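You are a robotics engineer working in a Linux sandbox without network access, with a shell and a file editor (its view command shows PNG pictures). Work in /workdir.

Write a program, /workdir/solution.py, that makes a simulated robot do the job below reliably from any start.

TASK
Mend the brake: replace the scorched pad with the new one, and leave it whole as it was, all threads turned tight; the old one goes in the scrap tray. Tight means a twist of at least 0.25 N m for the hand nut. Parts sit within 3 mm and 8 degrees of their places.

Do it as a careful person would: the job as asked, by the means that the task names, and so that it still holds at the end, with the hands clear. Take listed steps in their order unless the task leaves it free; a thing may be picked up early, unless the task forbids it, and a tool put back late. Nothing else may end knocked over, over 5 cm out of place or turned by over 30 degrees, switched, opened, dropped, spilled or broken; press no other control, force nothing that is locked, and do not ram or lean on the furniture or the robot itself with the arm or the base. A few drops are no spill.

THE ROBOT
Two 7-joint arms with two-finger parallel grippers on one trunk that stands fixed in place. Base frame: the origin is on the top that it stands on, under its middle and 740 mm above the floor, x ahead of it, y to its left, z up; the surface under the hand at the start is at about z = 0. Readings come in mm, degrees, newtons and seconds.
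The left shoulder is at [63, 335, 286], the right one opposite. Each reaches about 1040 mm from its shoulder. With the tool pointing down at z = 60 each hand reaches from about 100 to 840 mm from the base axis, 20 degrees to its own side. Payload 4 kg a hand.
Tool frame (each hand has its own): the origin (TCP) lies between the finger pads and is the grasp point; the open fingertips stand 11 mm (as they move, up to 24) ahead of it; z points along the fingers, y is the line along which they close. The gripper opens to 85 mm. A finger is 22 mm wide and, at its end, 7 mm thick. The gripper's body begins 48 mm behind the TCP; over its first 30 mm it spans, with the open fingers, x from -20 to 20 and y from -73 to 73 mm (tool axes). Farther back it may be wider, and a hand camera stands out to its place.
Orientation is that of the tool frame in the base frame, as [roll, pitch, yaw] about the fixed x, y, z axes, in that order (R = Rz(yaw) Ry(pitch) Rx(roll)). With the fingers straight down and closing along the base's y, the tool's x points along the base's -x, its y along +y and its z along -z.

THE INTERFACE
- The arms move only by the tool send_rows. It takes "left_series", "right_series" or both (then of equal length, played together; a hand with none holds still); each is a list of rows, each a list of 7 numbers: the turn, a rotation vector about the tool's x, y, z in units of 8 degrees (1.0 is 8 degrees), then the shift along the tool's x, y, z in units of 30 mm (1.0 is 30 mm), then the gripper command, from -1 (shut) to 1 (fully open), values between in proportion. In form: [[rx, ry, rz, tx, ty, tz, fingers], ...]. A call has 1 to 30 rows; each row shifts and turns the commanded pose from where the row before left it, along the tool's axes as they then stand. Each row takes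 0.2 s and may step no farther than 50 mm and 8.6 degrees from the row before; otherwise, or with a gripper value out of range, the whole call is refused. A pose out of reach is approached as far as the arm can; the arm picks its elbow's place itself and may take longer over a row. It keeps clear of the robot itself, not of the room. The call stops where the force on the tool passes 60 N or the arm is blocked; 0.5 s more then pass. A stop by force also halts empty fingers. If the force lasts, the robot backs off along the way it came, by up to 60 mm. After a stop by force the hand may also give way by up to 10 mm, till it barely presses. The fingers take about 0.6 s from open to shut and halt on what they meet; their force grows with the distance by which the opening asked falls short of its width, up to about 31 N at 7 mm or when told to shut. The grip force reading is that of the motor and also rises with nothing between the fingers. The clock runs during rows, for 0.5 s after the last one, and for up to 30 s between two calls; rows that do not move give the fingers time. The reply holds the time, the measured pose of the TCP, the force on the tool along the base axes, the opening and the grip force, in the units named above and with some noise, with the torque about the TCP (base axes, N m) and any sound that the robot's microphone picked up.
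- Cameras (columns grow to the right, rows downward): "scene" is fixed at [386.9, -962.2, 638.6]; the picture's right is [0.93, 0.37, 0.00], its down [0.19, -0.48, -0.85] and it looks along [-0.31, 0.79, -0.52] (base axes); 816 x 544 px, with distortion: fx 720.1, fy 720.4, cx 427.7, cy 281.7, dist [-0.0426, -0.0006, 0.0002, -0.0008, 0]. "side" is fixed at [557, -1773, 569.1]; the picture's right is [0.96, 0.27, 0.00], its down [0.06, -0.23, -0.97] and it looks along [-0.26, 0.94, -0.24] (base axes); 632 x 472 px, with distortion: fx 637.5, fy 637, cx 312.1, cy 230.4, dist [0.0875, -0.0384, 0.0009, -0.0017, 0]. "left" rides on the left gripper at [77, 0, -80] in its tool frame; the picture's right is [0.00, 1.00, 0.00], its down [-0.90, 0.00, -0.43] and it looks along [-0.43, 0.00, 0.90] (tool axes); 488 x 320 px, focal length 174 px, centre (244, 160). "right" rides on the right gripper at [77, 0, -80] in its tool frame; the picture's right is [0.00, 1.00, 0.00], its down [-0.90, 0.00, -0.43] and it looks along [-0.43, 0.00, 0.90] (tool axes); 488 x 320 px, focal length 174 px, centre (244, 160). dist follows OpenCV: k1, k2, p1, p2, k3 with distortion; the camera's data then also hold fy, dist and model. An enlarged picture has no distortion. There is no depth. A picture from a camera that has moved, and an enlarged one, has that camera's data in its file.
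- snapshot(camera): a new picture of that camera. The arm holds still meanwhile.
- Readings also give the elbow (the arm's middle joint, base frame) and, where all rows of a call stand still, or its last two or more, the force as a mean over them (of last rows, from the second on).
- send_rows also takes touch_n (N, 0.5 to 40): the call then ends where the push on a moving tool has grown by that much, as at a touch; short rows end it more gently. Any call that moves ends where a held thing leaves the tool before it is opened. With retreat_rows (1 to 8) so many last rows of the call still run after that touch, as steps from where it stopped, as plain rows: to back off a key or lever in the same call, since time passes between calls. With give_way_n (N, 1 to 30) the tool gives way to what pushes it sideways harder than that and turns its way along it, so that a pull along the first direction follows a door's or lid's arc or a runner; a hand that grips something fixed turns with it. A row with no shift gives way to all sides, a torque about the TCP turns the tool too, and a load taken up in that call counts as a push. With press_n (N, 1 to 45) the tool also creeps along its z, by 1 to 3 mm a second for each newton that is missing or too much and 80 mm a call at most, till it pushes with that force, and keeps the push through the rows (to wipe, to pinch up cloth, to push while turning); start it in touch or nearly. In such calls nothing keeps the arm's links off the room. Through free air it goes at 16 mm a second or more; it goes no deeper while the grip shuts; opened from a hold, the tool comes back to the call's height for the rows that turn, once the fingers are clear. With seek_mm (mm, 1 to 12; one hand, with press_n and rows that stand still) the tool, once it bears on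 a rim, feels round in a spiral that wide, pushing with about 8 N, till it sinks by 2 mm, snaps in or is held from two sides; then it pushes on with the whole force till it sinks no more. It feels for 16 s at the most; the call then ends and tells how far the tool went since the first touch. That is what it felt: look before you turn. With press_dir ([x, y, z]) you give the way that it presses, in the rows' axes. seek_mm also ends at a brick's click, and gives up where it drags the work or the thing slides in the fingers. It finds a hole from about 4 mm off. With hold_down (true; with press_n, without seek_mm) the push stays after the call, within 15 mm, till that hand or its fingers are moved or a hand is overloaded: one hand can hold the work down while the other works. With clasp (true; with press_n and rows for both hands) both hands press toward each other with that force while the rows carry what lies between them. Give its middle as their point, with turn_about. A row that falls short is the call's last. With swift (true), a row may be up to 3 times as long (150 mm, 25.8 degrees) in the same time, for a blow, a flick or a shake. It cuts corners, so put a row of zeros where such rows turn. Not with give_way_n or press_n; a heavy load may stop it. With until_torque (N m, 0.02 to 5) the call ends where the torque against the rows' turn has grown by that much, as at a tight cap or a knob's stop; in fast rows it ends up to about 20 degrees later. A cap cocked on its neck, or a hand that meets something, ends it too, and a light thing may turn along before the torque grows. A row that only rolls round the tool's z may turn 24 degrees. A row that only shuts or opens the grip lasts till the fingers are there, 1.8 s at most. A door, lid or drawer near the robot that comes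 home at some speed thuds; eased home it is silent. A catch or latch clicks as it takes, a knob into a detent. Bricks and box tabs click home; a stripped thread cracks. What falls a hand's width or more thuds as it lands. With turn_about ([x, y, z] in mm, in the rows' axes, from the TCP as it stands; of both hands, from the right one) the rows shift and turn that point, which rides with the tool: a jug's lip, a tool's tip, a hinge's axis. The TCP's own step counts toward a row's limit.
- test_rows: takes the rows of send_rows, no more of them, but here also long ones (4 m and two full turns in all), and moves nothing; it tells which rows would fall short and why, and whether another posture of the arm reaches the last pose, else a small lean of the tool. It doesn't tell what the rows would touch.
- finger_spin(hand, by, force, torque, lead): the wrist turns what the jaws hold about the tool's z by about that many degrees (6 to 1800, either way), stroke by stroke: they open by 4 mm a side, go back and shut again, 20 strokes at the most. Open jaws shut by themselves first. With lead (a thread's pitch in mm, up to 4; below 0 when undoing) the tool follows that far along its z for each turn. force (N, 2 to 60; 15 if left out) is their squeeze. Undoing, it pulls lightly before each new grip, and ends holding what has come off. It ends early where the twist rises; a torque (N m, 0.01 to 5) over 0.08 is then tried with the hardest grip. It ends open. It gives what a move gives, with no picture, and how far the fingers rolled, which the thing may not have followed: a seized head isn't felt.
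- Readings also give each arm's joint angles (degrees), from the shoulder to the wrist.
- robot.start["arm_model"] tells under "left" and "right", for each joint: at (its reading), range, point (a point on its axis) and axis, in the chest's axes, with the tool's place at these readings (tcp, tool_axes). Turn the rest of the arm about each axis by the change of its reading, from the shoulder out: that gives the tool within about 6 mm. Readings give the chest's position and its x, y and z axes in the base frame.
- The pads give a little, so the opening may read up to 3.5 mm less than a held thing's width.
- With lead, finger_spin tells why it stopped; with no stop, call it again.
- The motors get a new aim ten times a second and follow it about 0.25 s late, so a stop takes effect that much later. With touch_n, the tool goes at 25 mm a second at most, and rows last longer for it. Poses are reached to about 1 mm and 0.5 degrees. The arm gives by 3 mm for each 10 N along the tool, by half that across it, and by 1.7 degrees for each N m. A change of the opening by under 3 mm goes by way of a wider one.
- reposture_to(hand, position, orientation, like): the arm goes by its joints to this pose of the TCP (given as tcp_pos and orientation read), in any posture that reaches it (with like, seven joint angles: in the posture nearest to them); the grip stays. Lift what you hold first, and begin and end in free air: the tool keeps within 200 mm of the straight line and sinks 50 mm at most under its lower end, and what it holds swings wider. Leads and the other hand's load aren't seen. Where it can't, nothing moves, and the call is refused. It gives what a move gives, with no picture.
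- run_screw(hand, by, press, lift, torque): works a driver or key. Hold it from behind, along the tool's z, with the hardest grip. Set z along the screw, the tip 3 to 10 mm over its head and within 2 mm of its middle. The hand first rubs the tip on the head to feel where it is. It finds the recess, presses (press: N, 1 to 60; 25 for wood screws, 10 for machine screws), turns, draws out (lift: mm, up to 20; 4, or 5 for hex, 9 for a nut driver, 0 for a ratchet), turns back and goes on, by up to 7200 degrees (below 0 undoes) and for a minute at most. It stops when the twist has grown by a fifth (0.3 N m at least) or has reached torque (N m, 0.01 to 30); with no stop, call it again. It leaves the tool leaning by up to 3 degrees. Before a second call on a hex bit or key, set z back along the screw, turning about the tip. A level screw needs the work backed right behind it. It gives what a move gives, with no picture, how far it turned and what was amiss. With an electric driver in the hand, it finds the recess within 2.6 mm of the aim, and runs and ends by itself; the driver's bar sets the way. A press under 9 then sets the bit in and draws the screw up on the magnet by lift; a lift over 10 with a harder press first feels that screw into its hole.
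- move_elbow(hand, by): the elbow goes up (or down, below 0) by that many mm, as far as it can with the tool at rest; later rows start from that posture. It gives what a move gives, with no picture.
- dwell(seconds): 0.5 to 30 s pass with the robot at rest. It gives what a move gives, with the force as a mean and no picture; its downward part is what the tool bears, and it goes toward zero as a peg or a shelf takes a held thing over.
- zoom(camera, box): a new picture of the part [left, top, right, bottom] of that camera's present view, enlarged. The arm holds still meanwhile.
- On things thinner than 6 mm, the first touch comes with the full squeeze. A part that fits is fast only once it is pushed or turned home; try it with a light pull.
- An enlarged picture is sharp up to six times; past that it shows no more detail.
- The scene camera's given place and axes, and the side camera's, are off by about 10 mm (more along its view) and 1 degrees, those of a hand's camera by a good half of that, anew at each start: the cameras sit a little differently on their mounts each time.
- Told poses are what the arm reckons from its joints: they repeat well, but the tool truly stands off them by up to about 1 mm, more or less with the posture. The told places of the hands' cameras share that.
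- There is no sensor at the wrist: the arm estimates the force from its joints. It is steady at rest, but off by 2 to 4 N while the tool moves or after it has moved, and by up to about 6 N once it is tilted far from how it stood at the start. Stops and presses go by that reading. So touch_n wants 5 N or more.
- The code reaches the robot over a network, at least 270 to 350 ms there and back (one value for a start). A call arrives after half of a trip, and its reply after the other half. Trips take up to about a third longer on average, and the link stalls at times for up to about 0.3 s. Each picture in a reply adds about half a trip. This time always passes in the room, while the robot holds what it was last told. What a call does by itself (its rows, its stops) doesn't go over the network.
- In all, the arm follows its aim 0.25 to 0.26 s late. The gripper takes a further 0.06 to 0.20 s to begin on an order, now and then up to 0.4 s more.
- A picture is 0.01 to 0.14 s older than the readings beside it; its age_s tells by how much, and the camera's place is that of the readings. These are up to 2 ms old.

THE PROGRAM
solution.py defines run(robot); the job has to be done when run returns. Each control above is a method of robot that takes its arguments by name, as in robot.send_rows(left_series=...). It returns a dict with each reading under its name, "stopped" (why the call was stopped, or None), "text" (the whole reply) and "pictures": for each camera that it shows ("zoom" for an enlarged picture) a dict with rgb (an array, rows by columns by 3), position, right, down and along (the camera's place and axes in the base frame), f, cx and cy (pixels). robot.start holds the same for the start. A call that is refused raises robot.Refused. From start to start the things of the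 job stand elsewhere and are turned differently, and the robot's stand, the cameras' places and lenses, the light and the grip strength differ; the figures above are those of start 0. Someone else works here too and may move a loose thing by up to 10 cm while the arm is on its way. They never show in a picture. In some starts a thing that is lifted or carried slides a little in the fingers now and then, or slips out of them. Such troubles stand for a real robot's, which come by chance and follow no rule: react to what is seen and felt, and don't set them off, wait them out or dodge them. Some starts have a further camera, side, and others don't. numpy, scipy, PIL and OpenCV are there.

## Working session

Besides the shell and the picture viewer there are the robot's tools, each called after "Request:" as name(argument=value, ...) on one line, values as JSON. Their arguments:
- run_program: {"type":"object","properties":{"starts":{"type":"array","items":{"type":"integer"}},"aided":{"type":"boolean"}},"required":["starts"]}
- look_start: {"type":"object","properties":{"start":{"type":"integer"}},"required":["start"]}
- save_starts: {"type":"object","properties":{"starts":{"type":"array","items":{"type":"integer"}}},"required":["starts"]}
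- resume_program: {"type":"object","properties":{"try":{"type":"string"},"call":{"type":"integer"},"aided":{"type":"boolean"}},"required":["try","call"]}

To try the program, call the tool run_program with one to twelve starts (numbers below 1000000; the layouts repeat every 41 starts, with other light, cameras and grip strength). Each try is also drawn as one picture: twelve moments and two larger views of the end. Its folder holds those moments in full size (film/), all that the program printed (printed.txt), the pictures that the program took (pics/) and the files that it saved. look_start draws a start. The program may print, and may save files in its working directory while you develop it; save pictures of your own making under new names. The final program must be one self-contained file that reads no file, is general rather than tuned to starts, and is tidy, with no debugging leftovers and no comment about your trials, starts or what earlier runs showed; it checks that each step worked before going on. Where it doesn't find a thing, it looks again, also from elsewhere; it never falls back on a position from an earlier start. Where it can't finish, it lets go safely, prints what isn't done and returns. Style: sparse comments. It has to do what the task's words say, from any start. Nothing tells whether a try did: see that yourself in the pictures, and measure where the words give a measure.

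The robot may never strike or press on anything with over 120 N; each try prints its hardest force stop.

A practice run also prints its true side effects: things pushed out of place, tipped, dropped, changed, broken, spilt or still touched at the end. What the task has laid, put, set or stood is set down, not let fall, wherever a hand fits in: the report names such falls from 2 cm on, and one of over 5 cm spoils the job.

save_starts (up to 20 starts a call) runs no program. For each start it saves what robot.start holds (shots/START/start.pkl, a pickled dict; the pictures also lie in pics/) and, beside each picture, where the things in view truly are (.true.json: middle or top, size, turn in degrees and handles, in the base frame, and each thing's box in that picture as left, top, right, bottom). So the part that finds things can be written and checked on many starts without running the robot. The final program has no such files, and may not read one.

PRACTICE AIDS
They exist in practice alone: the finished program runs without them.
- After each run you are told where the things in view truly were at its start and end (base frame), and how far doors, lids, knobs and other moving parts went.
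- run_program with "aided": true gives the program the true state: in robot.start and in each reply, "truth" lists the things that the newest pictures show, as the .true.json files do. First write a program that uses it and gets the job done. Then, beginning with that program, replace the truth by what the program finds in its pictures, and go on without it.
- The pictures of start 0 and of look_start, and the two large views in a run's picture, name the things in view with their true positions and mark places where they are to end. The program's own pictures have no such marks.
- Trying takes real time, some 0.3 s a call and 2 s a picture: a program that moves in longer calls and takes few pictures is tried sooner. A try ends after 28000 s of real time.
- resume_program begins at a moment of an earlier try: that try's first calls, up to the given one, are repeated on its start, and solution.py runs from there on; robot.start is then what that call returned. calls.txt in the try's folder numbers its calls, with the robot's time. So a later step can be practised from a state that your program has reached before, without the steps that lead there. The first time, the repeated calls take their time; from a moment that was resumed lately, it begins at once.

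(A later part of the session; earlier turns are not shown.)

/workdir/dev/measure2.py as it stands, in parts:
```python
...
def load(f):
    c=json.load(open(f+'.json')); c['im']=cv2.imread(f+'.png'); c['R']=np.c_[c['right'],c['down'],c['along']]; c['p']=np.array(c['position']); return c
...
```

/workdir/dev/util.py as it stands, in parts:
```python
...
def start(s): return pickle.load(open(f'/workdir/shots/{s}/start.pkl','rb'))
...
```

```bash
cd /workdir && cat dev/util.py dev/explib.py dev/t_coarse.py dev/t_fine.py; cat tab.py; python tab.py | head -50
```

```text
import sys,json,glob,pickle,time,cv2,numpy as np
np.set_printoptions(precision=1,suppress=True,linewidth=200)
src=''.join(open(f).read() for f in sorted(glob.glob('/workdir/src/[a-y]_*.py')))
open('/workdir/dev/sol.py','w').write(src)
from sol import *
def truth(s):
    T={}
    for f in sorted(glob.glob(f'/workdir/shots/{s}/pics/*.true.json')):
        for t in json.load(open(f))['things']:
            T[t['name']]=np.array([*t.get('centre',t.get('top'))[:2],t['yaw']])
    return T
def start(s): return pickle.load(open(f'/workdir/shots/{s}/start.pkl','rb'))
def pic(f):
    c=json.load(open(f+'.json')); c['rgb']=cv2.imread(f+'.png')[:,:,::-1]; return c
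def tool_of(c):
    C=np.array([c['right'],c['down'],c['along']]).T; N=np.array([[0,1,0],[-.9027,0,-.4304],[-.4304,0,.9027]]).T
    R=C@N.T; return R,np.array(c['position'])-R@[77,0,-80]
def draw(v,body,axes,origin,im=None,col=(0,255,0),k=1):
    if im is None:
        im=(255*v.rgb[:,:,::-1]**.7*(0.6+0.4*v.free[...,None])).astype(np.uint8).copy(); im=cv2.resize(im,None,fx=k,fy=k)
    for u in v.project(body.edges(v,axes,origin)[0]@axes.T+origin): cv2.circle(im,(int((u[0]+.5)*k),int((u[1]+.5)*k)),1 if k>1 else 0,col,-1)
    return im
def tile(ims,cols,out='/workdir/pics/t.png',k=1):
    h=max(i.shape[0] for i in ims); w=max(i.shape[1] for i in ims)
    ims=[np.pad(i,((0,h-i.shape[0]),(0,w-i.shape[1]),(0,0))) for i in ims]
    while len(ims)%cols: ims.append(ims[0]*0)
    im=np.vstack([np.hstack(ims[i:i+cols]) for i in range(0,len(ims),cols)])
    cv2.imwrite(out,cv2.resize(im,None,fx=k,fy=k,interpolation=cv2.INTER_AREA))
import numpy as np, time, pickle
from scipy.spatial.transform import Rotation as Rot
np.set_printoptions(precision=2,suppress=True,linewidth=200)
def proj(c,p):
    d=np.array(p,float)-c['position']; z=d@c['along']
    return c['cx']+c['f']*(d@c['right'])/z, c['cy']+c['f']*(d@c['down'])/z, c['f']/z
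def down(psi,tilt=0):
    a=np.radians(psi); x=np.array([np.cos(a),np.sin(a),0]); z=np.array([0,0,-1.])
    return np.c_[x,np.cross(z,x),z]@Rot.from_euler('y',tilt,degrees=True).as_matrix()
class X:
    def __init__(s,robot):
        s.r=robot; s.last=robot.start; s.g={'left':1,'right':1}; s.truth={}
        s.note(robot.start)
    def note(s,r):
        for t in r.get('truth',[]):
            if 'centre' in t: s.truth[t['name']]=t
        if 'left_tcp_pos' in r: s.last=r
        return r
    def pose(s,h):
        return np.array(s.last[h+'_tcp_pos']),Rot.from_euler('xyz',s.last[h+'_orientation'],degrees=True).as_matrix()
    def show(s,h,tag=''):
        r=s.last
        extra=[l for l in r['text'].split('\n') if not l.startswith(('left_','right_','chest','clock')) and 'joints allow' not in l]
        print(tag,'t',r['clock'],r[h+'_tcp_pos'],r[h+'_orientation'],'F',r[h+'_contact_force'],'T',r[h+'_torque'],'w',r[h+'_gripper_width'],r[h+'_gripper_force'],'q',r[h+'_joint angles'],r['stopped'],extra)
    def rows(s,h,p,R,step=40,turn=None,g=None):
        p0,R0=s.pose(h); p=np.array(p,float)
        if R is None: R=R0
        rv=Rot.from_matrix(R0.T@R).as_rotvec()
        if turn is not None and rv[2]*turn<0: rv=rv/np.linalg.norm(rv)*(np.linalg.norm(rv)-2*np.pi)
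        n=int(max(1,np.ceil(np.linalg.norm(p-p0)/step),np.ceil(np.degrees(np.linalg.norm(rv))/8)))
        rows=[];Rc=R0
        for i in range(n):
            rows.append([*(np.degrees(rv)/n/8),*(Rc.T@(p-p0)/n/30),s.g[h] if g is None else g])
            Rc=Rc@Rot.from_rotvec(rv/n).as_matrix()
        return [[float(v) for v in r] for r in rows]
    def move(s,h,p,R=None,step=40,turn=None,tag='move',**kw):
        rows=s.rows(h,p,R,step,turn)
        for i in range(0,len(rows),30):
            s.note(s.r.send_rows(**{h+'_series':rows[i:i+30]},**kw))
            if s.last['stopped']: break
        s.show(h,tag+str(np.round(p,1)))
    def grip(s,h,w):
        s.g[h]=w/42.5-1
        s.note(s.r.send_rows(**{h+'_series':[[0,0,0,0,0,0,s.g[h]]]})); s.show(h,'grip%g'%w)
    def zoomat(s,cam,p,rad,c=None):
        if c is None: c=s.note(s.r.snapshot(camera=cam))['pictures'][cam]
        u,v,sc=proj(c,p); H,W=c['rgb'].shape[:2]; hh=rad*sc; hw=hh*W/H
        box=[int(max(0,u-hw)),int(max(0,v-hh)),int(min(W,u+hw)),int(min(H,v+hh))]
        return s.note(s.r.zoom(camera=cam,box=box))['pictures']['zoom']
from util import *
for s in range(int(sys.argv[1]),int(sys.argv[2])):
    d=start(s); T=truth(s); V=[]; t0=time.time()
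    for k,c in d['pictures'].items():
        V.append(View(c) if k in('scene','side') else View(c,np.zeros(6),finger_solids(*tool_of(c),85,6)))
    b=vote(V,brake_look)[0]; t1=time.time()
    L=find_leaflet(V,b); t2=time.time()
    for v in V: v.hide(in_base(LEAFLET_FACE,L))
    tr=vote(V,tray_look); pd=vote(V,part_look(NEW_PAD),lambda p:np.linalg.norm(p[:,:2]-b,axis=1)>95,3)
    e=lambda a,n:round(float(np.linalg.norm(a[:2]-T[n][:2])))
    print(s,'brake',e(b,'hand nut'),'leaf',(e(L,'leaflet'),round(float(wrap(L[2]-T['leaflet'][2])),1)) if 'leaflet' in T else L,'tray',[e(t,'scrap tray') for t in tr],'pad',[e(p,'new pad') for p in pd],'%.1f %.1f %.1f'%(t1-t0,t2-t1,time.time()-t2))
from util import *
for run in ('008_start4','008_start45'):
    d=f'/workdir/runs/{run}/pics/'; F=sorted(f[:-4] for f in glob.glob(d+'*zoom.png')); m=np.zeros(6); ims=[]
    def V(f,w,mg=2):
        c=pic(f); return View(c,m,finger_solids(*tool_of(c),w,mg)),tool_of(c)
    t0=time.time(); vs=[V(f,85,8)[0] for f in F[:3]]+[V(glob.glob(d+'005_left.png')[0][:-4],85,8)[0]]
    b=calibrate(vs,np.array([216,-280,-43.]),False); print(b,m,time.time()-t0)
    ims.append(draw(vs[0],WHOLE_BRAKE,*on_bench(b)))
    i=3
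    for part,w,xy in ((NUT,41,(345,-245)),(COLLAR,38.4,(400,-275)),(SPRING,33.4,(110,-60)),(PLATE,36,(95,-160))):
        if part is not NUT:
            v,t=V(F[i],w+16); i+=1; r=measure_standing(v,part,b[:2],8,part.seat); print(part.name,'in brake',r[1],'%.2f %.2f'%r[2:])
        for k in range(2 if part is NUT else 3):
            v,t=V(F[i],w); i+=1; t0=time.time()
            zt={NUT:24,COLLAR:24,SPRING:25.5,PLATE:30}[part]
            x,met,pose=measure_held(v,part,t,np.array([0,0,zt-grip_middle(part),0]))
            print('   held',x,'expect z',zt-grip_middle(part),'%.2f'%met,pose[1],'%.1fs'%(time.time()-t0))
            if k==1: ims.append(draw(v,body_of(part),*pose))
        v,t=V(F[i],w+16); i+=1; t0=time.time(); r=measure_standing(v,part,np.array(xy),28); print('   bench',r[0],r[1],'%.2f %.2f'%r[2:],'%.1fs'%(time.time()-t0))
        if part is not PLATE: ims.append(draw(v,body_of(part),*on_bench(r[1])))
    v,t=V(F[i],85); r=align(v,OPEN_BRAKE,np.r_[b[:2],0],2,2,np.arange(0,60,3.)); print('open',r); ims.append(draw(v,OPEN_BRAKE,*on_bench(r[0])))
tile(ims,3)
import json,glob,pickle,numpy as np
for s in range(40):
    T={}
    for f in sorted(glob.glob(f'shots/{s}/pics/*.true.json')):
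        for t in json.load(open(f))['things']:
            k=t['name']
            if k=='pad': k='pad'+str(t['centre'][:2])
            if k not in T or 'top' in t: T[k]=t
    d=pickle.load(open(f'shots/{s}/start.pkl','rb'))
    g=lambda k:(T[k].get('centre',T[k].get('top')),T[k]['yaw']) if k in T else None
    print(s,'nut',g('hand nut'),'sc',g('scorched pad'),'new',g('new pad'),'tray',g('scrap tray'),'leaf',g('leaflet'))
    print('    R',d['right_tcp_pos'],'L',d['left_tcp_pos'],'cam',d['pictures']['scene']['position'],list(d['pictures']),d['arm_model']['right']['point'][0],[k for k in T if not k.startswith('pad') and k not in('hand nut','scorched pad','new pad','scrap tray','leaflet','pressure plate','brake spring','thrust collar')], T['pressure plate']['size'],T['hand nut']['size'])
0 nut ([106.0, -177.0, 102.0], -45.0) sc ([95.0, -219.0, 32.0], -45.0) new ([150.0, -355.0, 10.0], 147.0) tray ([259.0, -286.0, 4.0], -175.0) leaf ([323.0, -2.0, 133.0], -39.0)
    R [395.3, -486.5, 394.9] L [543.4, -2.7, 312.6] cam [ 386.9 -962.2  638.6] ['scene', 'right', 'left', 'side'] [60.0, -330.0, -128.3] [] [120.0, 120.0, 21.0] [42.0, 41.0, 18.0]
1 nut ([212.0, -283.0, 102.0], -45.0) sc ([201.0, -325.0, 32.0], -45.0) new ([446.0, -549.0, 10.0], -177.0) tray ([343.0, -363.0, 4.0], 52.0) leaf ([412.0, -86.0, 133.0], -30.0)
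    R [383.4, -500.2, 330.6] L [459.7, -8.6, 368.1] cam [  619.6 -1049.8   624.3] ['scene', 'right', 'left', 'side'] [60.0, -330.0, -128.3] [] [120.0, 120.0, 21.0] [42.0, 41.0, 18.0]
2 nut ([150.0, 50.0, 102.0], -90.0) sc ([112.0, 28.0, 32.0], -90.0) new ([183.0, -79.0, 10.0], -158.0) tray ([210.0, -250.0, 4.0], -90.0) leaf ([476.0, -12.0, 133.0], -102.0)
    R [495.8, -224.4, 297.0] L [446.4, 111.1, 293.0] cam [-697.4 -862.2 1212. ] ['scene', 'right', 'left', 'side'] [60.0, -330.0, -128.3] [] [120.0, 120.0, 21.0] [42.0, 41.0, 18.0]
3 nut ([50.0, -150.0, 102.0], 90.0) sc ([88.0, -128.0, 32.0], 90.0) new ([188.0, -91.0, 10.0], 75.0) tray ([167.0, 112.0, 4.0], 65.0) leaf None
    R [413.0, -521.3, 372.3] L [536.6, -86.2, 266.1] cam [1023.2  476.   845.4] ['scene', 'right', 'left', 'side'] [60.0, -330.0, -128.3] [] [120.0, 120.0, 21.0] [42.0, 41.0, 18.0]
4 nut ([212.0, -283.0, 102.0], -45.0) sc ([201.0, -325.0, 32.0], -45.0) new ([368.0, -346.0, 10.0], 86.0) tray ([467.0, -453.0, 4.0], -45.0) leaf ([381.0, -88.0, 133.0], -29.0)
    R [405.4, -465.7, 389.1] L [458.1, -40.5, 368.7] cam [  812.  -1198.6   764.9] ['scene', 'right', 'left', 'side'] [60.0, -330.0, -128.3] [] [120.0, 120.0, 21.0] [42.0, 41.0, 18.0]
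5 nut ([212.0, -283.0, 102.0], -45.0) sc ([201.0, -325.0, 32.0], -45.0) new ([270.0, -402.0, 10.0], 105.0) tray ([370.0, -511.0, 4.0], 14.0) leaf ([340.0, -122.0, 133.0], -36.0)
    R [434.7, -572.7, 337.2] L [541.9, -40.6, 309.6] cam [ 38.8 335.8 663. ] ['scene', 'right', 'left', 'side'] [60.0, -330.0, -128.3] [] [120.0, 120.0, 21.0] [42.0, 41.0, 18.0]
6 nut ([212.0, -283.0, 102.0], -45.0) sc ([201.0, -325.0, 32.0], -45.0) new ([275.0, -480.0, 10.0], 177.0) tray ([467.0, -453.0, 4.0], -45.0) leaf ([358.0, -115.0, 133.0], -43.0)
    R [489.9, -535.9, 323.9] L [458.2, -33.2, 360.2] cam [ 365.  -948.1  785.5] ['scene', 'right', 'left', 'side'] [60.0, -330.0, -128.3] [] [120.0, 120.0, 21.0] [42.0, 41.0, 18.0]
7 nut ([212.0, 283.0, 102.0], -135.0) sc None new ([363.0, 327.0, 10.0], 89.0) tray ([131.0, 120.0, 4.0], 85.0) leaf ([466.0, 93.0, 133.0], -148.0)
    R [368.4, 72.9, 394.9] L [378.1, 391.3, 334.1] cam [438.8 863.8 691.1] ['scene', 'right', 'left', 'side'] [60.0, -330.0, -128.3] [] [120.0, 120.0, 21.0] [42.0, 41.0, 18.0]
8 nut ([150.0, 50.0, 102.0], -90.0) sc ([112.0, 28.0, 32.0], -90.0) new ([3.0, -109.0, 10.0], 116.0) tray ([113.0, -116.0, 4.0], -173.0) leaf ([490.0, 19.0, 133.0], -85.0)
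    R [340.3, -161.5, 394.9] L [341.2, 158.3, 383.2] cam [-538.2 -969.4  453.7] ['scene', 'right', 'left', 'side'] [60.0, -330.0, -128.3] [] [120.0, 120.0, 21.0] [42.0, 41.0, 18.0]
9 nut ([212.0, -283.0, 102.0], -45.0) sc ([201.0, -325.0, 32.0], -45.0) new ([316.0, -453.0, 10.0], -156.0) tray ([467.0, -453.0, 4.0], -45.0) leaf ([395.0, -35.0, 133.0], -29.0)
    R [450.1, -521.4, 310.3] L [543.2, -15.1, 313.3] cam [ 990.9 -551.7  650. ] ['scene', 'right', 'left', 'side'] [60.0, -330.0, -128.3] [] [120.0, 120.0, 21.0] [42.0, 41.0, 18.0]
10 nut ([150.0, -150.0, 102.0], -90.0) sc None new ([30.0, -153.0, 10.0], 12.0) tray ([210.0, -450.0, 4.0], -90.0) leaf ([405.0, -279.0, 133.0], -86.0)
    R [425.8, -440.5, 360.0] L [538.5, -71.4, 292.2] cam [-528.6  920.6 1056.6] ['scene', 'right', 'left', 'side'] [60.0, -330.0, -128.3] [] [120.0, 120.0, 21.0] [42.0, 41.0, 18.0]
11 nut ([177.0, -248.0, 102.0], -45.0) sc ([165.0, -290.0, 32.0], -45.0) new ([176.0, -457.0, 10.0], 138.0) tray ([308.0, -368.0, 4.0], 25.0) leaf ([421.0, -115.0, 133.0], -57.0)
    R [453.1, -474.7, 382.2] L [543.3, -14.6, 317.0] cam [  203.9 -1174.2   363.3] ['scene', 'right', 'left', 'side'] [60.0, -330.0, -128.3] [] [120.0, 120.0, 21.0] [42.0, 41.0, 18.0]
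12 nut ([150.0, 150.0, 102.0], -90.0) sc ([112.0, 128.0, 32.0], -90.0) new ([227.0, 22.0, 10.0], -146.0) tray ([210.0, -150.0, 4.0], -90.0) leaf ([476.0, 195.0, 133.0], -77.0)
    R [372.8, 43.9, 352.2] L [417.1, 467.9, 362.4] cam [-733.9  731.7  809. ] ['scene', 'right', 'left', 'side'] [60.0, -330.0, -128.3] [] [120.0, 120.0, 21.0] [42.0, 41.0, 18.0]
13 nut ([212.0, -283.0, 102.0], -45.0) sc ([201.0, -325.0, 32.0], -45.0) new ([256.0, -526.0, 10.0], 86.0) tray ([467.0, -453.0, 4.0], -45.0) leaf ([389.0, -47.0, 133.0], -44.0)
    R [407.8, -426.6, 327.5] L [458.6, -39.8, 365.6] cam [ 258.4 -976.1  781.2] ['scene', 'right', 'left', 'side'] [60.0, -330.0, -128.3] [] [120.0, 120.0, 21.0] [42.0, 41.0, 18.0]
14 nut ([212.0, -283.0, 102.0], -45.0) sc ([201.0, -325.0, 32.0], -45.0) new ([392.0, -369.0, 10.0], -156.0) tray ([225.0, -486.0, 4.0], -32.0) leaf ([435.0, -176.0, 133.0], -42.0)
    R [472.1, -562.7, 288.1] L [453.9, -73.3, 357.1] cam [  470.4 -1106.3   638.4] ['scene', 'right', 'left', 'side'] [60.0, -330.0, -128.3] [] [120.0, 120.0, 21.0] [42.0, 41.0, 18.0]
15 nut ([141.0, -212.0, 102.0], -45.0) sc ([130.0, -255.0, 32.0], -45.0) new ([275.0, -437.0, 10.0], -116.0) tray ([396.0, -382.0, 4.0], -45.0) leaf ([294.0, 62.0, 133.0], -43.0)
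    R [374.2, -502.9, 375.3] L [452.8, -80.3, 336.5] cam [  396.4 -1216.8   866.5] ['scene', 'right', 'left', 'side'] [60.0, -330.0, -128.3] [] [120.0, 120.0, 21.0] [42.0, 41.0, 18.0]
16 nut ([150.0, 150.0, 102.0], -90.0) sc None new ([118.0, 23.0, 10.0], 167.0) tray ([210.0, -150.0, 4.0], -90.0) leaf ([499.0, 121.0, 133.0], -98.0)
    R [374.2, 42.8, 342.6] L [425.9, 607.1, 333.6] cam [ 468.3 -549.9  676.7] ['scene', 'right', 'left', 'side'] [60.0, -330.0, -128.3] [] [120.0, 120.0, 21.0] [42.0, 41.0, 18.0]
17 nut ([100.0, -200.0, 102.0], 90.0) sc ([138.0, -178.0, 32.0], 90.0) new ([234.0, -37.0, 10.0], 59.0) tray ([134.0, 35.0, 4.0], -103.0) leaf None
    R [389.7, -494.8, 351.8] L [459.7, -9.7, 396.5] cam [-96.  -12.2 788.7] ['scene', 'right', 'left', 'side'] [60.0, -330.0, -128.3] [] [120.0, 120.0, 21.0] [42.0, 41.0, 18.0]
18 nut ([212.0, -283.0, 102.0], -45.0) sc ([201.0, -325.0, 32.0], -45.0) new ([229.0, -540.0, 10.0], -142.0) tray ([381.0, -381.0, 4.0], 155.0) leaf ([527.0, -160.0, 133.0], -36.0)
    R [346.0, -522.7, 392.0] L [459.3, -19.5, 396.5] cam [  479.2 -1337.3   951.2] ['scene', 'right', 'left', 'side'] [60.0, -330.0, -128.3] [] [120.0, 120.0, 21.0] [42.0, 41.0, 18.0]
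19 nut ([150.0, -50.0, 102.0], -90.0) sc None new ([46.0, -190.0, 10.0], 178.0) tray ([205.0, -235.0, 4.0], 10.0) leaf ([466.0, -34.0, 133.0], -100.0)
    R [454.2, -469.3, 303.5] L [458.9, -30.6, 378.1] cam [-292.   460.9  663.6] ['scene', 'right', 'left', 'side'] [60.0, -330.0, -128.3] [] [120.0, 120.0, 21.0] [42.0, 41.0, 18.0]
20 nut ([50.0, -150.0, 102.0], 90.0) sc ([88.0, -128.0, 32.0], 90.0) new ([173.0, -124.0, 10.0], -169.0) tray ([156.0, 20.0, 4.0], -133.0) leaf None
    R [430.2, -617.3, 290.7] L [452.3, -85.2, 311.2] cam [645.8 668.2 855.8] ['scene', 'right', 'left', 'side'] [60.0, -330.0, -128.3] [] [120.0, 120.0, 21.0] [42.0, 41.0, 18.0]
21 nut ([71.0, -141.0, 102.0], -45.0) sc ([59.0, -184.0, 32.0], -45.0) new ([174.0, -279.0, 10.0], 152.0) tray ([325.0, -311.0, 4.0], -45.0) leaf ([242.0, 40.0, 133.0], -44.0)
    R [410.1, -474.9, 327.7] L [456.5, -56.3, 395.9] cam [ 324.4 -772.5  796.8] ['scene', 'right', 'left', 'side'] [60.0, -330.0, -128.3] [] [120.0, 120.0, 21.0] [42.0, 41.0, 18.0]
22 nut ([212.0, -283.0, 102.0], -45.0) sc ([201.0, -325.0, 32.0], -45.0) new ([247.0, -542.0, 10.0], -160.0) tray ([375.0, -381.0, 4.0], 8.0) leaf ([456.0, -79.0, 133.0], -60.0)
    R [472.7, -610.8, 299.8] L [455.5, -62.5, 395.4] cam [   14.2 -1431.5   812.2] ['scene', 'right', 'left', 'side'] [60.0, -330.0, -128.3] [] [120.0, 120.0, 21.0] [42.0, 41.0, 18.0]
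23 nut ([212.0, -283.0, 102.0], -45.0) sc ([201.0, -325.0, 32.0], -45.0) new ([291.0, -422.0, 10.0], 164.0) tray ([467.0, -453.0, 4.0], -45.0) leaf ([448.0, -113.0, 133.0], -52.0)
    R [343.3, -524.6, 377.5] L [453.5, -75.6, 348.4] cam [ 225.3 -921.7  746.8] ['scene', 'right', 'left', 'side'] [60.0, -330.0, -128.3] [] [120.0, 120.0, 21.0] [42.0, 41.0, 18.0]
24 nut ([141.0, -212.0, 102.0], -45.0) sc ([130.0, -255.0, 32.0], -45.0) new ([244.0, -306.0, 10.0], -99.0) tray ([240.0, -459.0, 4.0], 130.0) leaf ([388.0, -108.0, 133.0], -42.0)
    R [398.8, -571.0, 335.7] L [543.4, -12.0, 312.2] cam [  361.  -1295.9   870.7] ['scene', 'right', 'left', 'side'] [60.0, -330.0, -128.3] [] [120.0, 120.0, 21.0] [42.0, 41.0, 18.0]
```

View /workdir/start0/pics/000_scene.png

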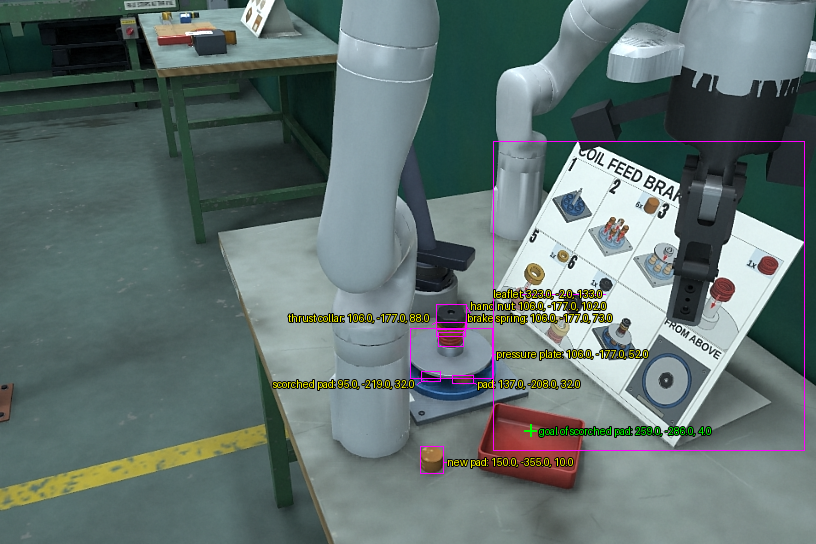

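```bash
cd /workdir && python tab.py | grep -v '^    R' | sed -n 26,41p; cat dev/e2.py; ls runs runs/008_start4 runs/008_start4/pics | head -90; python - <<'E'
import pickle
d=pickle.load(open('shots/0/start.pkl','rb'))
print(d.keys()); print(d['arm_model']); print(d['text'])
E
```

```text
25 nut ([212.0, -283.0, 102.0], -45.0) sc ([201.0, -325.0, 32.0], -45.0) new ([329.0, -215.0, 10.0], -62.0) tray ([291.0, -560.0, 4.0], -64.0) leaf ([363.0, -23.0, 133.0], -38.0)
26 nut ([50.0, -150.0, 102.0], 90.0) sc ([88.0, -128.0, 32.0], 90.0) new ([185.0, 152.0, 10.0], -165.0) tray ([194.0, -12.0, 4.0], -149.0) leaf None
27 nut ([106.0, -177.0, 102.0], -45.0) sc None new ([215.0, -124.0, 10.0], -84.0) tray ([254.0, -420.0, 4.0], -26.0) leaf ([385.0, -16.0, 133.0], -62.0)
28 nut ([212.0, 283.0, 102.0], -135.0) sc ([170.0, 294.0, 32.0], -135.0) new ([2.0, 123.0, 10.0], -84.0) tray ([112.0, 151.0, 4.0], 47.0) leaf ([488.0, 147.0, 133.0], -129.0)
29 nut ([212.0, -283.0, 102.0], -45.0) sc ([201.0, -325.0, 32.0], -45.0) new ([238.0, -445.0, 10.0], 158.0) tray ([467.0, -453.0, 4.0], -45.0) leaf ([399.0, -85.0, 133.0], -25.0)
30 nut ([177.0, -247.0, 102.0], -45.0) sc ([165.0, -290.0, 32.0], -45.0) new ([290.0, -324.0, 10.0], -16.0) tray ([431.0, -417.0, 4.0], -45.0) leaf ([353.0, -55.0, 133.0], -52.0)
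31 nut ([212.0, -283.0, 102.0], -45.0) sc ([201.0, -325.0, 32.0], -45.0) new ([349.0, -559.0, 10.0], -152.0) tray ([380.0, -376.0, 4.0], -100.0) leaf ([396.0, -25.0, 133.0], -51.0)
32 nut ([141.0, -212.0, 102.0], -45.0) sc ([130.0, -255.0, 32.0], -45.0) new ([262.0, -450.0, 10.0], 23.0) tray ([316.0, -330.0, 4.0], -159.0) leaf ([383.0, 27.0, 133.0], -52.0)
33 nut ([212.0, -283.0, 102.0], -45.0) sc ([201.0, -325.0, 32.0], -45.0) new ([364.0, -576.0, 10.0], 57.0) tray ([371.0, -374.0, 4.0], 53.0) leaf ([492.0, -154.0, 133.0], -51.0)
34 nut ([212.0, -283.0, 102.0], -45.0) sc ([201.0, -325.0, 32.0], -45.0) new ([243.0, -441.0, 10.0], 118.0) tray ([392.0, -442.0, 4.0], 102.0) leaf ([402.0, -94.0, 133.0], -55.0)
35 nut ([212.0, 283.0, 102.0], -135.0) sc ([170.0, 294.0, 32.0], -135.0) new ([61.0, 243.0, 10.0], -63.0) tray ([78.0, 122.0, 4.0], -147.0) leaf ([458.0, 211.0, 133.0], -122.0)
36 nut ([212.0, -283.0, 102.0], -45.0) sc ([201.0, -325.0, 32.0], -45.0) new ([427.0, -533.0, 10.0], -164.0) tray ([375.0, -349.0, 4.0], 48.0) leaf ([437.0, -77.0, 133.0], -42.0)
37 nut ([212.0, -283.0, 102.0], -45.0) sc ([201.0, -325.0, 32.0], -45.0) new ([197.0, -452.0, 10.0], -92.0) tray ([372.0, -393.0, 4.0], 129.0) leaf ([406.0, -69.0, 133.0], -56.0)
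38 nut ([212.0, -283.0, 102.0], -45.0) sc ([201.0, -325.0, 32.0], -45.0) new ([450.0, -406.0, 10.0], -30.0) tray ([373.0, -489.0, 4.0], -117.0) leaf ([507.0, -120.0, 133.0], -53.0)
39 nut ([50.0, -150.0, 102.0], 90.0) sc ([88.0, -128.0, 32.0], 90.0) new ([155.0, -29.0, 10.0], -119.0) tray ([155.0, 98.0, 4.0], -39.0) leaf None
def cam(x,h):
    p,R=x.pose(h)
    return dict(position=p+R@[77,0,-80],right=R@[0,1,0],down=R@[-.9027,0,-.4304],along=R@[-.4304,0,.9027],f=173.5,cx=244,cy=160,rgb=np.zeros((320,488)))
def look(x,h,p,rad,name=None):
    x.zoomat(h,p,rad,cam(x,h))
    if name: print('   truth',x.truth[name])
def send(x,h,rows,tag,**kw):
    x.note(x.r.send_rows(**{h+'_series':[[float(v) for v in r] for r in rows]},**kw)); x.show(h,tag)
def G(w): return w/42.5-1
def run(robot):
    x=X(robot); h='left'
    c=np.array([212.2,-282.8,0]); Z=lambda z:np.array([0,0,z])
    x.move('right',[300,-620,350],down(180))
    x.move(h,[450,-60,380],down(180))
    x.move(h,[200,-150,330],down(180)); x.note(robot.snapshot(camera=h))
    for i in range(3): send(x,h,[[0,0,0,0,0,0,1]],'zero')
    for i in range(5): send(x,h,[[0,0,0,0.01,0,0,1]],'+0.3x')
    x.move(h,c+Z(200),down(-120)); look(x,h,c+Z(40),100,'hand nut')
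    x.move(h,c+Z(170),down(-30)); look(x,h,c+Z(40),100)
    x.move(h,c+Z(170),down(60)); look(x,h,c+Z(40),100)
    x.g[h]=G(56)
    x.move(h,c+Z(130),down(20));x.move(h,c+Z(117),down(20),step=10)
    # own strokes: tool z is down, undoing is a negative turn about it
    x.g[h]=G(56); x.move(h,c+Z(117),down(-60)); x.move(h,c+Z(117),down(-140))
    for k in range(15):
        send(x,h,[[0,0,0,0,0,0,-1]]+[[0,0,-22.5/8,0,0,-1.5*22.5/360/30,-1]]*8,'undo%d'%k)
        if k>=10:
            send(x,h,[[0,0,0,0,0,-2/30,-1]]*2+[[0,0,0,0,0,0,-1]]*3,'pull')
            if abs(x.last[h+'_contact_force'][2])<5: break
            send(x,h,[[0,0,0,0,0,2/30,-1]]*2,'back')
        send(x,h,[[0,0,0,0,0,0,G(54)]]+[[0,0,22.5/8,0,0,0,G(54)]]*8,'ret')
    x.g[h]=-1
    x.move(h,c+Z(150),None,step=10); look(x,h,c+Z(130),35,'hand nut')
    x.move(h,c+Z(150),down(-40));x.move(h,c+Z(150),down(-119))
    spots={'hand nut':([345,-245],24,42),'thrust collar':([400,-275],24,40),'brake spring':([110,-60],25.5,35),'pressure plate':([95,-160],30,38)}
    base={'hand nut':93,'thrust collar':83,'brake spring':63,'pressure plate':42}
    for n,(xy,zt,w) in spots.items():
        if n!='hand nut':
            x.g[h]=G(w+16)
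            x.move(h,c+Z(150),down(-119)); look(x,h,c+Z(base[n]+10),40,n)
            x.move(h,c+Z(base[n]+zt),down(-119),step=15); x.grip(h,0); look(x,h,c+Z(base[n]+10),35)
            x.move(h,c+Z(125+zt),down(-119),step=12); look(x,h,c+Z(135),35 if n!='pressure plate' else 65,n)
        p=np.array([*xy,0.])
        x.move(h,p+Z(125+zt),down(-119)); x.move(h,p+Z(zt+8),down(-119)); look(x,h,p+Z(18),35 if n!='pressure plate' else 65,n)
        x.move(h,p+Z(zt-3),down(-119),step=3,touch_n=6)
        x.grip(h,w+16)
        x.move(h,p+Z(90),down(-119)); look(x,h,p+Z(10),45 if n!='pressure plate' else 80,n)
        x.move(h,p+Z(150),down(-119))
    x.g[h]=1
    x.move(h,c+Z(150),down(-119)); look(x,h,c+Z(40),90,'scorched pad'); look(x,h,c+Z(90),40)
    x.move(h,c+Z(150),down(-30)); look(x,h,c+Z(40),90)
    x.move(h,[300,-300,220],down(-119)); x.note(robot.snapshot(camera=h))
    x.zoomat('scene',c+Z(60),70,robot.start['pictures']['scene'])
    x.zoomat('side',c+Z(60),70,robot.start['pictures']['side'])
    for t in x.truth.values(): print(t)
runs:
002_start1
005_start45
006_start45
007_start45
008_start4
008_start45
009_start45

runs/008_start4:
calls.txt
film
film.png
pics
printed.txt
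solution.py

runs/008_start4/pics:
000_left.json
000_left.png
000_right.json
000_right.png
000_scene.json
000_scene.png
000_side.json
000_side.png
005_left.json
005_left.png
017_zoom.json
017_zoom.png
019_zoom.json
019_zoom.png
022_zoom.json
022_zoom.png
068_zoom.json
068_zoom.png
074_zoom.json
074_zoom.png
078_zoom.json
078_zoom.png
082_zoom.json
082_zoom.png
085_zoom.json
085_zoom.png
088_zoom.json
088_zoom.png
091_zoom.json
091_zoom.png
096_zoom.json
096_zoom.png
099_zoom.json
099_zoom.png
103_zoom.json
103_zoom.png
105_zoom.json
105_zoom.png
109_zoom.json
109_zoom.png
113_zoom.json
113_zoom.png
117_zoom.json
117_zoom.png
120_zoom.json
120_zoom.png
122_zoom.json
122_zoom.png
126_zoom.json
126_zoom.png
132_zoom.json
132_zoom.png
135_zoom.json
135_zoom.png
136_zoom.json
136_zoom.png
138_zoom.json
138_zoom.png
141_left.json
141_left.png
142_zoom.json
142_zoom.png
143_zoom.json
143_zoom.png
dict_keys(['stopped', 'text', 'clock', 'left_tcp_pos', 'left_orientation', 'left_contact_force', 'left_torque', 'left_gripper_width', 'left_gripper_force', 'left_joint angles', 'left_elbow', 'right_tcp_pos', 'right_orientation', 'right_contact_force', 'right_torque', 'right_gripper_width', 'right_gripper_force', 'right_joint angles', 'right_elbow', 'chest position', 'chest axes', 'pictures', 'arm_model'])
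{'left': {'at': [30.84, 40.86, -9.19, 46.45, 6.01, 93.03, 142.5], 'range': [[-175.0, 175.0], [-126.0, 126.0], [-175.0, 175.0], [2.0, 145.0], [-175.0, 175.0], [-117.0, 117.0], [-175.0, 175.0]], 'point': [[60.0, 330.0, -128.3], [62.8, 334.6, 0.0], [184.2, 269.5, 159.2], [298.5, 194.0, 318.9], [459.7, 62.3, 330.7], [543.6, -2.2, 336.3], [543.5, -2.4, 168.9]], 'axis': [[0.0, 0.0, -1.0], [0.5126, 0.8586, 0.0], [0.5617, -0.3353, 0.7563], [0.6097, 0.7857, -0.1045], [0.7923, -0.6078, 0.0531], [0.6086, 0.7935, 0.0001], [0.0003, -0.0001, -1.0]], 'slides': [False, False, False, False, False, False, False], 'tcp': [543.6, -2.4, 26.8], 'tool_axes': [[-1.0, -0.0002, -0.0003], [-0.0002, 1.0, -0.0001], [0.0003, -0.0001, -1.0]]}, 'right': {'at': [5.34, 7.92, 36.53, 83.08, -4.71, 90.53, -149.16], 'range': [[-175.0, 175.0], [-126.0, 126.0], [-175.0, 175.0], [2.0, 145.0], [-175.0, 175.0], [-117.0, 117.0], [-175.0, 175.0]], 'point': [[60.0, -330.0, -128.3], [60.5, -335.4, 0.0], [90.0, -339.0, 208.4], [122.1, -330.9, 416.3], [304.2, -432.4, 417.7], [395.2, -486.6, 418.7], [395.3, -486.5, 251.3]], 'axis': [[0.0, 0.0, 1.0], [-0.093, 0.9957, 0.0], [-0.1372, -0.0128, -0.9905], [0.5123, 0.8549, -0.082], [-0.8581, 0.5133, -0.0095], [0.5134, 0.8582, 0.0], [-0.0002, 0.0001, 1.0]], 'slides': [False, False, False, False, False, False, False], 'tcp': [395.3, -486.5, 109.2], 'tool_axes': [[-1.0, 0.0008, -0.0002], [0.0008, 1.0, -0.0001], [0.0002, -0.0001, -1.0]]}}
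clock: 0.0
left_tcp_pos: [543.4, -2.7, 312.6]
left_orientation: [-180.0, 0.0, 180.0]
left_contact_force: [0.0, 0.0, 0.0]
left_torque: [0.0, 0.0, 0.0]
left_gripper_width: 85.1
left_gripper_force: 0.1
left_joint angles: [30.8, 40.9, -9.2, 46.4, 6.0, 93.0, 142.5]
left_elbow: [299.0, 194.1, 604.9]
right_tcp_pos: [395.3, -486.5, 394.9]
right_orientation: [180.0, 0.0, 179.9]
right_contact_force: [0.0, 0.0, 0.0]
right_torque: [0.0, 0.0, 0.0]
right_gripper_width: 85.1
right_gripper_force: 0.1
right_joint angles: [5.3, 7.9, 36.5, 83.1, -4.7, 90.5, -149.2]
right_elbow: [122.1, -331.0, 702.0]
chest position: [-0.1, 0.1, 285.7]
chest axes: [[1.0, -0.0002, 0.0], [0.0002, 1.0, 0.0], [0.0, 0.0, 1.0]]
```

```bash
cd /workdir && cat dev/tile.py; python dev/tile.py pics/t.png 4 488 runs/008_start4/pics/{017,068,074,082,085,088,091,099,103,105,109,117,120,122,135,136}_zoom.png
```

```text
import sys,cv2,numpy as np
out,cols,w=sys.argv[1],int(sys.argv[2]),int(sys.argv[3]); ims=[]
for f in sys.argv[4:]:
    im=cv2.imread(f); h=w*2//3
    s=min(w/im.shape[1],h/im.shape[0]); im=cv2.resize(im,None,fx=s,fy=s,interpolation=cv2.INTER_AREA if s<1 else cv2.INTER_CUBIC)
    c=np.zeros((h,w,3),np.uint8); c[:im.shape[0],:im.shape[1]]=im[:h,:w]
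    cv2.putText(c,f.split('/')[-1][:-4],(4,16),0,0.5,(0,255,255),1); ims.append(c)
while len(ims)%cols: ims.append(ims[0]*0)
cv2.imwrite(out,np.vstack([np.hstack(ims[i:i+cols]) for i in range(0,len(ims),cols)]))
```

View /workdir/pics/t.png

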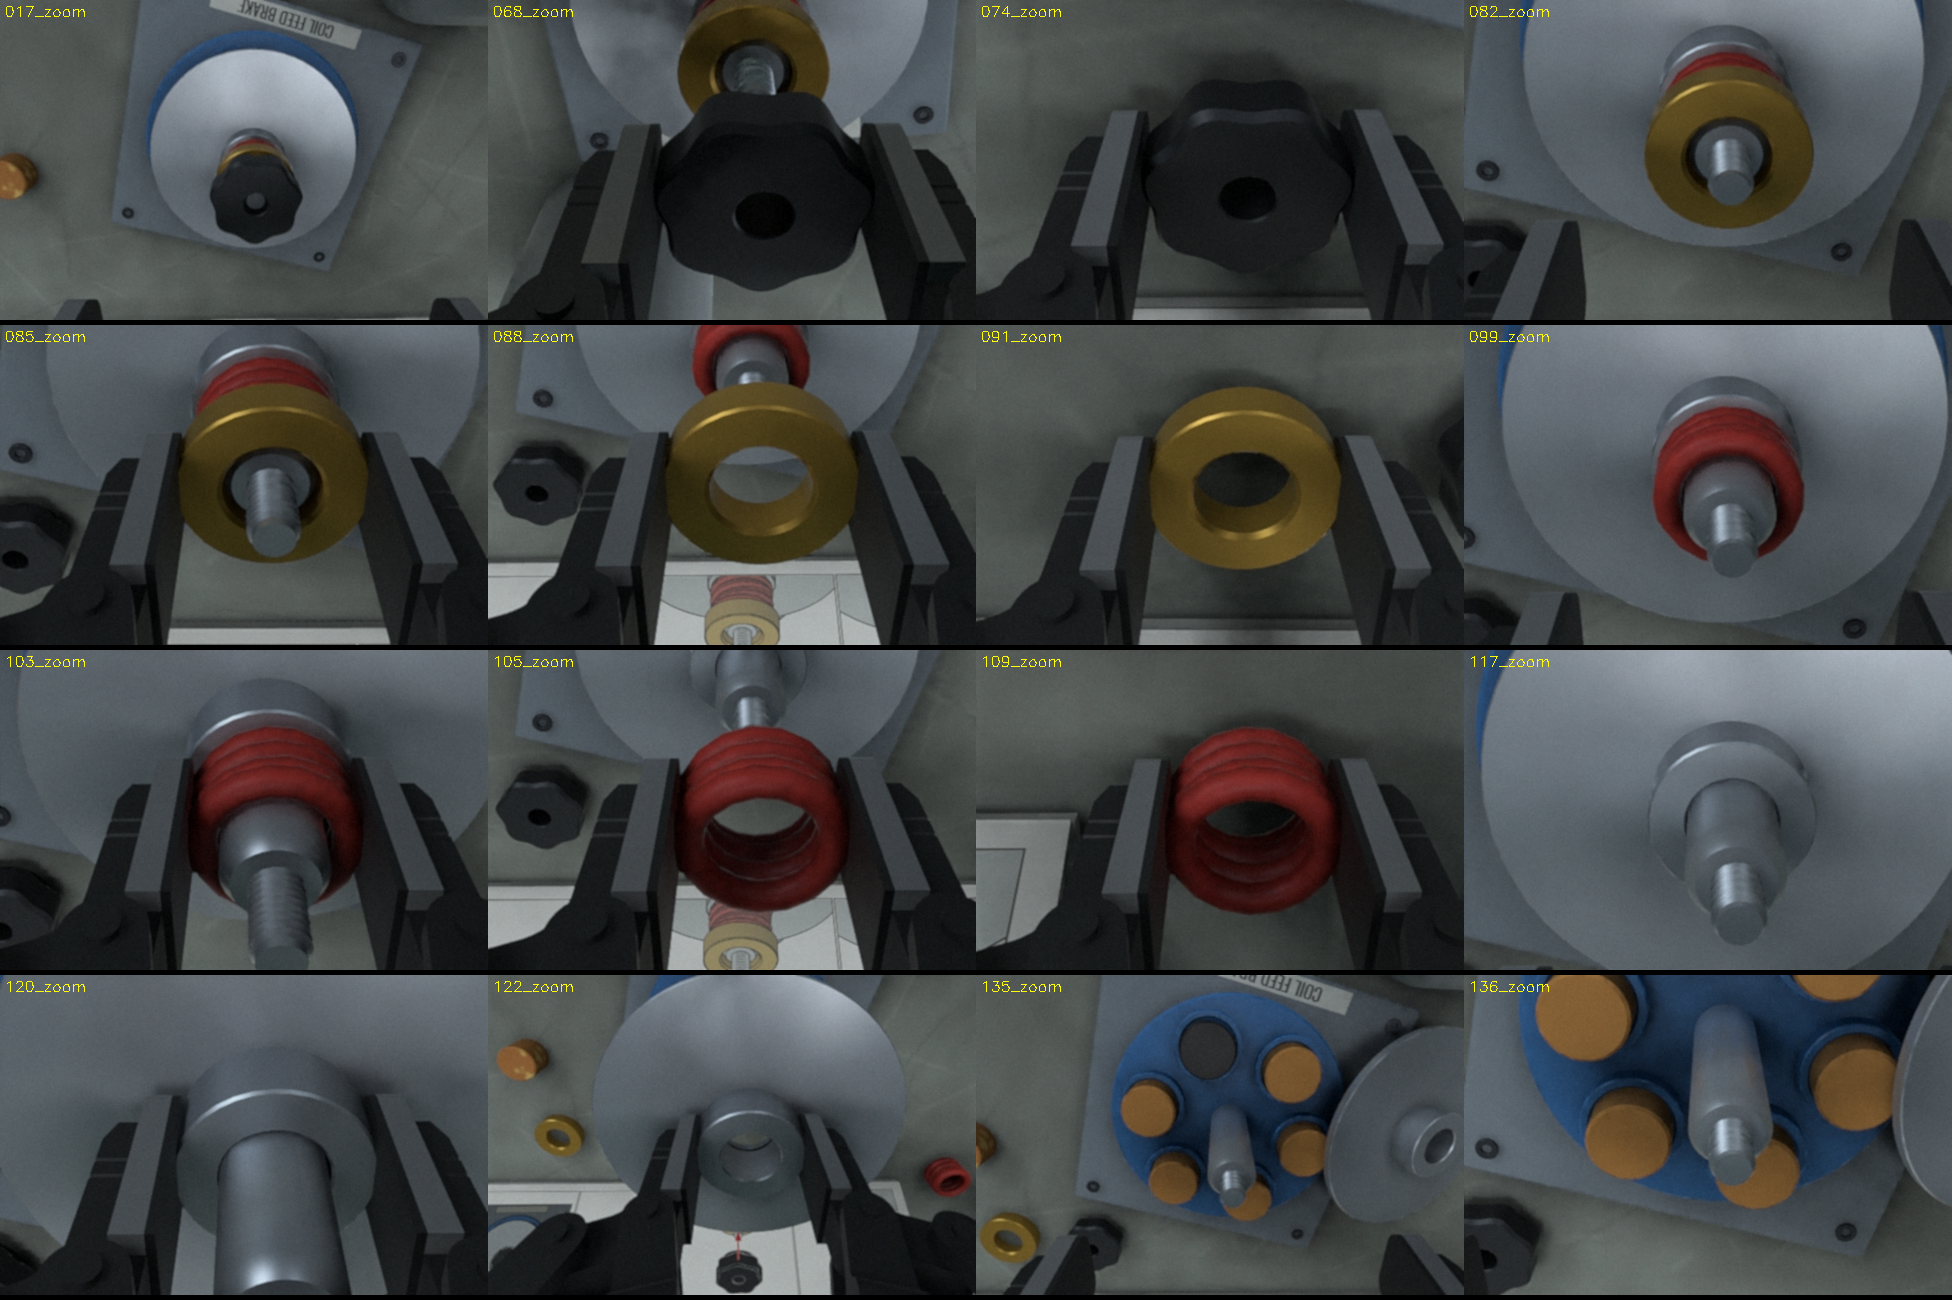

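```bash
cd /workdir && sed -n 60,145p runs/008_start4/calls.txt | cut -c1-110; grep -n "pull\|move\[" runs/008_start4/printed.txt | cut -c1-260 | sed -n 10,24p
```

```text
60 144.3 s send_rows
61 146.2 s send_rows
62 146.5 s zoom
63 148.2 s send_rows
64 150.2 s send_rows
65 150.7 s zoom
66 152.5 s send_rows
67 152.9 s zoom
68 155.0 s send_rows
69 156.5 s send_rows
70 156.9 s zoom
71 158.7 s send_rows
72 160.4 s send_rows
73 161.7 s send_rows
74 162.0 s zoom
75 163.4 s send_rows
76 165.3 s send_rows
77 165.6 s zoom
78 167.7 s send_rows
79 169.6 s send_rows
80 170.0 s zoom
81 172.3 s send_rows
82 172.8 s zoom
83 176.0 s send_rows
84 177.4 s send_rows
85 177.8 s zoom
86 179.9 s send_rows
87 181.5 s send_rows
88 182.8 s send_rows
89 183.2 s zoom
90 184.6 s send_rows
91 187.6 s send_rows
92 187.9 s zoom
93 190.2 s send_rows
94 192.2 s send_rows
95 192.5 s zoom
96 194.9 s send_rows
97 195.3 s zoom
98 197.6 s send_rows
99 198.6 s send_rows
100 199.0 s zoom
101 206.0 s send_rows
102 212.3 s send_rows
103 213.8 s send_rows
104 214.8 s send_rows
105 215.3 s zoom
106 216.5 s send_rows
107 217.9 s send_rows
108 218.2 s zoom
109 218.7 s zoom
110 222.1 s send_rows
111 222.4 s zoom
112 225.8 s send_rows
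113 226.1 s snapshot
114 226.6 s zoom
115 227.1 s zoom
19:move[ 212.2 -282.8  117. ] t 34.3 [212.2, -282.9, 117.2] [179.9, -0.1, -140.3] F [0.5, 0.2, 0.3] T [-0.06, 0.03, 0.12] w 56.4 0.1 q [76.5, 53.3, 1.4, 57.3, -1.3, 69.5, 65.2] None []
41:pull t 116.1 [212.8, -282.4, 125.7] [-180.0, -0.2, 40.2] F [5.1, 0.1, -5.7] T [-0.14, 0.28, -0.18] w 41.2 31.6 q [98.5, 62.5, 62.0, 58.2, -51.9, 83.7, -89.7] None []
45:pull t 126.5 [211.6, -282.8, 131.0] [180.0, 0.0, 39.8] F [0.8, 0.1, 0.4] T [-0.05, 0.07, 0.03] w 40.8 32.2 q [98.5, 62.1, 62.0, 57.9, -51.7, 84.0, -89.6] None []
46:move[ 212.2 -282.8  150. ] t 127.8 [212.3, -283.0, 150.0] [179.9, 0.0, 39.8] F [2.0, 0.1, 0.4] T [-0.06, 0.18, 0.04] w 40.8 31.7 q [98.0, 60.8, 62.1, 56.2, -50.7, 86.0, -90.5] None []
48:move[ 212.2 -282.8  150. ] t 131.2 [212.3, -282.8, 150.5] [-180.0, 0.3, -39.8] F [2.1, -0.4, 0.6] T [0.04, 0.25, -0.01] w 40.8 31.6 q [94.1, 57.0, 48.4, 55.5, -39.4, 81.6, -15.8] None []
49:move[ 212.2 -282.8  150. ] t 134.1 [212.2, -283.1, 148.4] [-179.8, 0.1, -118.9] F [1.4, -0.2, 0.5] T [0.03, 0.0, 0.01] w 40.8 31.7 q [89.3, 53.8, 33.3, 55.8, -26.9, 76.9, 57.4] None []
50:move[ 345. -245.  149.] t 135.8 [344.4, -245.6, 148.6] [-180.0, -0.1, -119.2] F [1.2, 0.4, 0.9] T [-0.16, -0.08, 0.0] w 40.8 31.7 q [75.7, 55.2, 32.6, 52.1, -26.9, 78.6, 69.1] None []
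51:move[ 345. -245.   32.] t 137.4 [345.6, -245.0, 32.8] [-179.8, 0.0, -119.1] F [1.4, 0.7, -0.8] T [-0.19, 0.05, 0.01] w 40.8 31.4 q [76.4, 62.6, 31.4, 59.3, -30.6, 65.2, 72.3] None []
53:move[ 345. -245.   21.] t 139.9 [345.4, -245.4, 24.9] [-179.9, 0.0, -119.1] F [-0.1, 0.1, 1.3] T [-0.03, -0.2, 0.08] w 40.8 31.7 q [76.2, 63.3, 31.0, 59.3, -30.6, 64.5, 72.2] stopped in row 4 (left hand): the force on the tool changed by as much as was aske
55:move[ 345. -245.   90.] t 142.7 [345.8, -244.9, 90.0] [179.9, 0.1, -118.8] F [0.5, -0.2, -0.4] T [-0.03, -0.07, -0.05] w 58.0 0.0 q [75.8, 58.6, 31.3, 56.3, -27.8, 71.6, 70.0] None []
57:move[ 345. -245.  150.] t 144.3 [345.1, -245.0, 150.1] [-179.9, 0.0, -118.9] F [1.5, 0.0, -0.5] T [0.06, 0.19, -0.01] w 58.0 0.0 q [75.9, 55.2, 33.1, 52.2, -27.2, 78.8, 69.0] None []
58:move[ 212.2 -282.8  150. ] t 146.2 [211.9, -282.7, 150.4] [-179.9, 0.0, -119.2] F [1.8, 0.9, 1.2] T [-0.08, 0.15, -0.05] w 56.4 0.0 q [89.3, 53.7, 33.5, 55.7, -27.1, 77.2, 57.7] None []
60:move[ 212.2 -282.8  107. ] t 148.2 [212.0, -282.1, 106.3] [179.8, 0.0, -118.7] F [2.2, -0.4, 1.0] T [-0.09, 0.22, -0.04] w 56.4 0.1 q [89.1, 56.1, 32.0, 59.0, -27.7, 71.7, 58.2] None []
62:move[ 212.2 -282.8  149. ] t 152.5 [212.0, -283.1, 149.5] [179.9, -0.1, -119.2] F [0.6, -0.2, -1.3] T [0.03, -0.03, -0.07] w 37.9 31.7 q [89.2, 53.8, 33.6, 55.6, -27.5, 77.3, 58.0] None []
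64:move[ 400. -275.  149.] t 155.0 [399.2, -275.7, 148.2] [179.7, -0.2, -119.3] F [0.3, 0.4, 0.2] T [-0.02, -0.09, -0.02] w 37.9 31.9 q [66.9, 65.5, 31.6, 27.5, -28.8, 90.8, 66.3] None []
```

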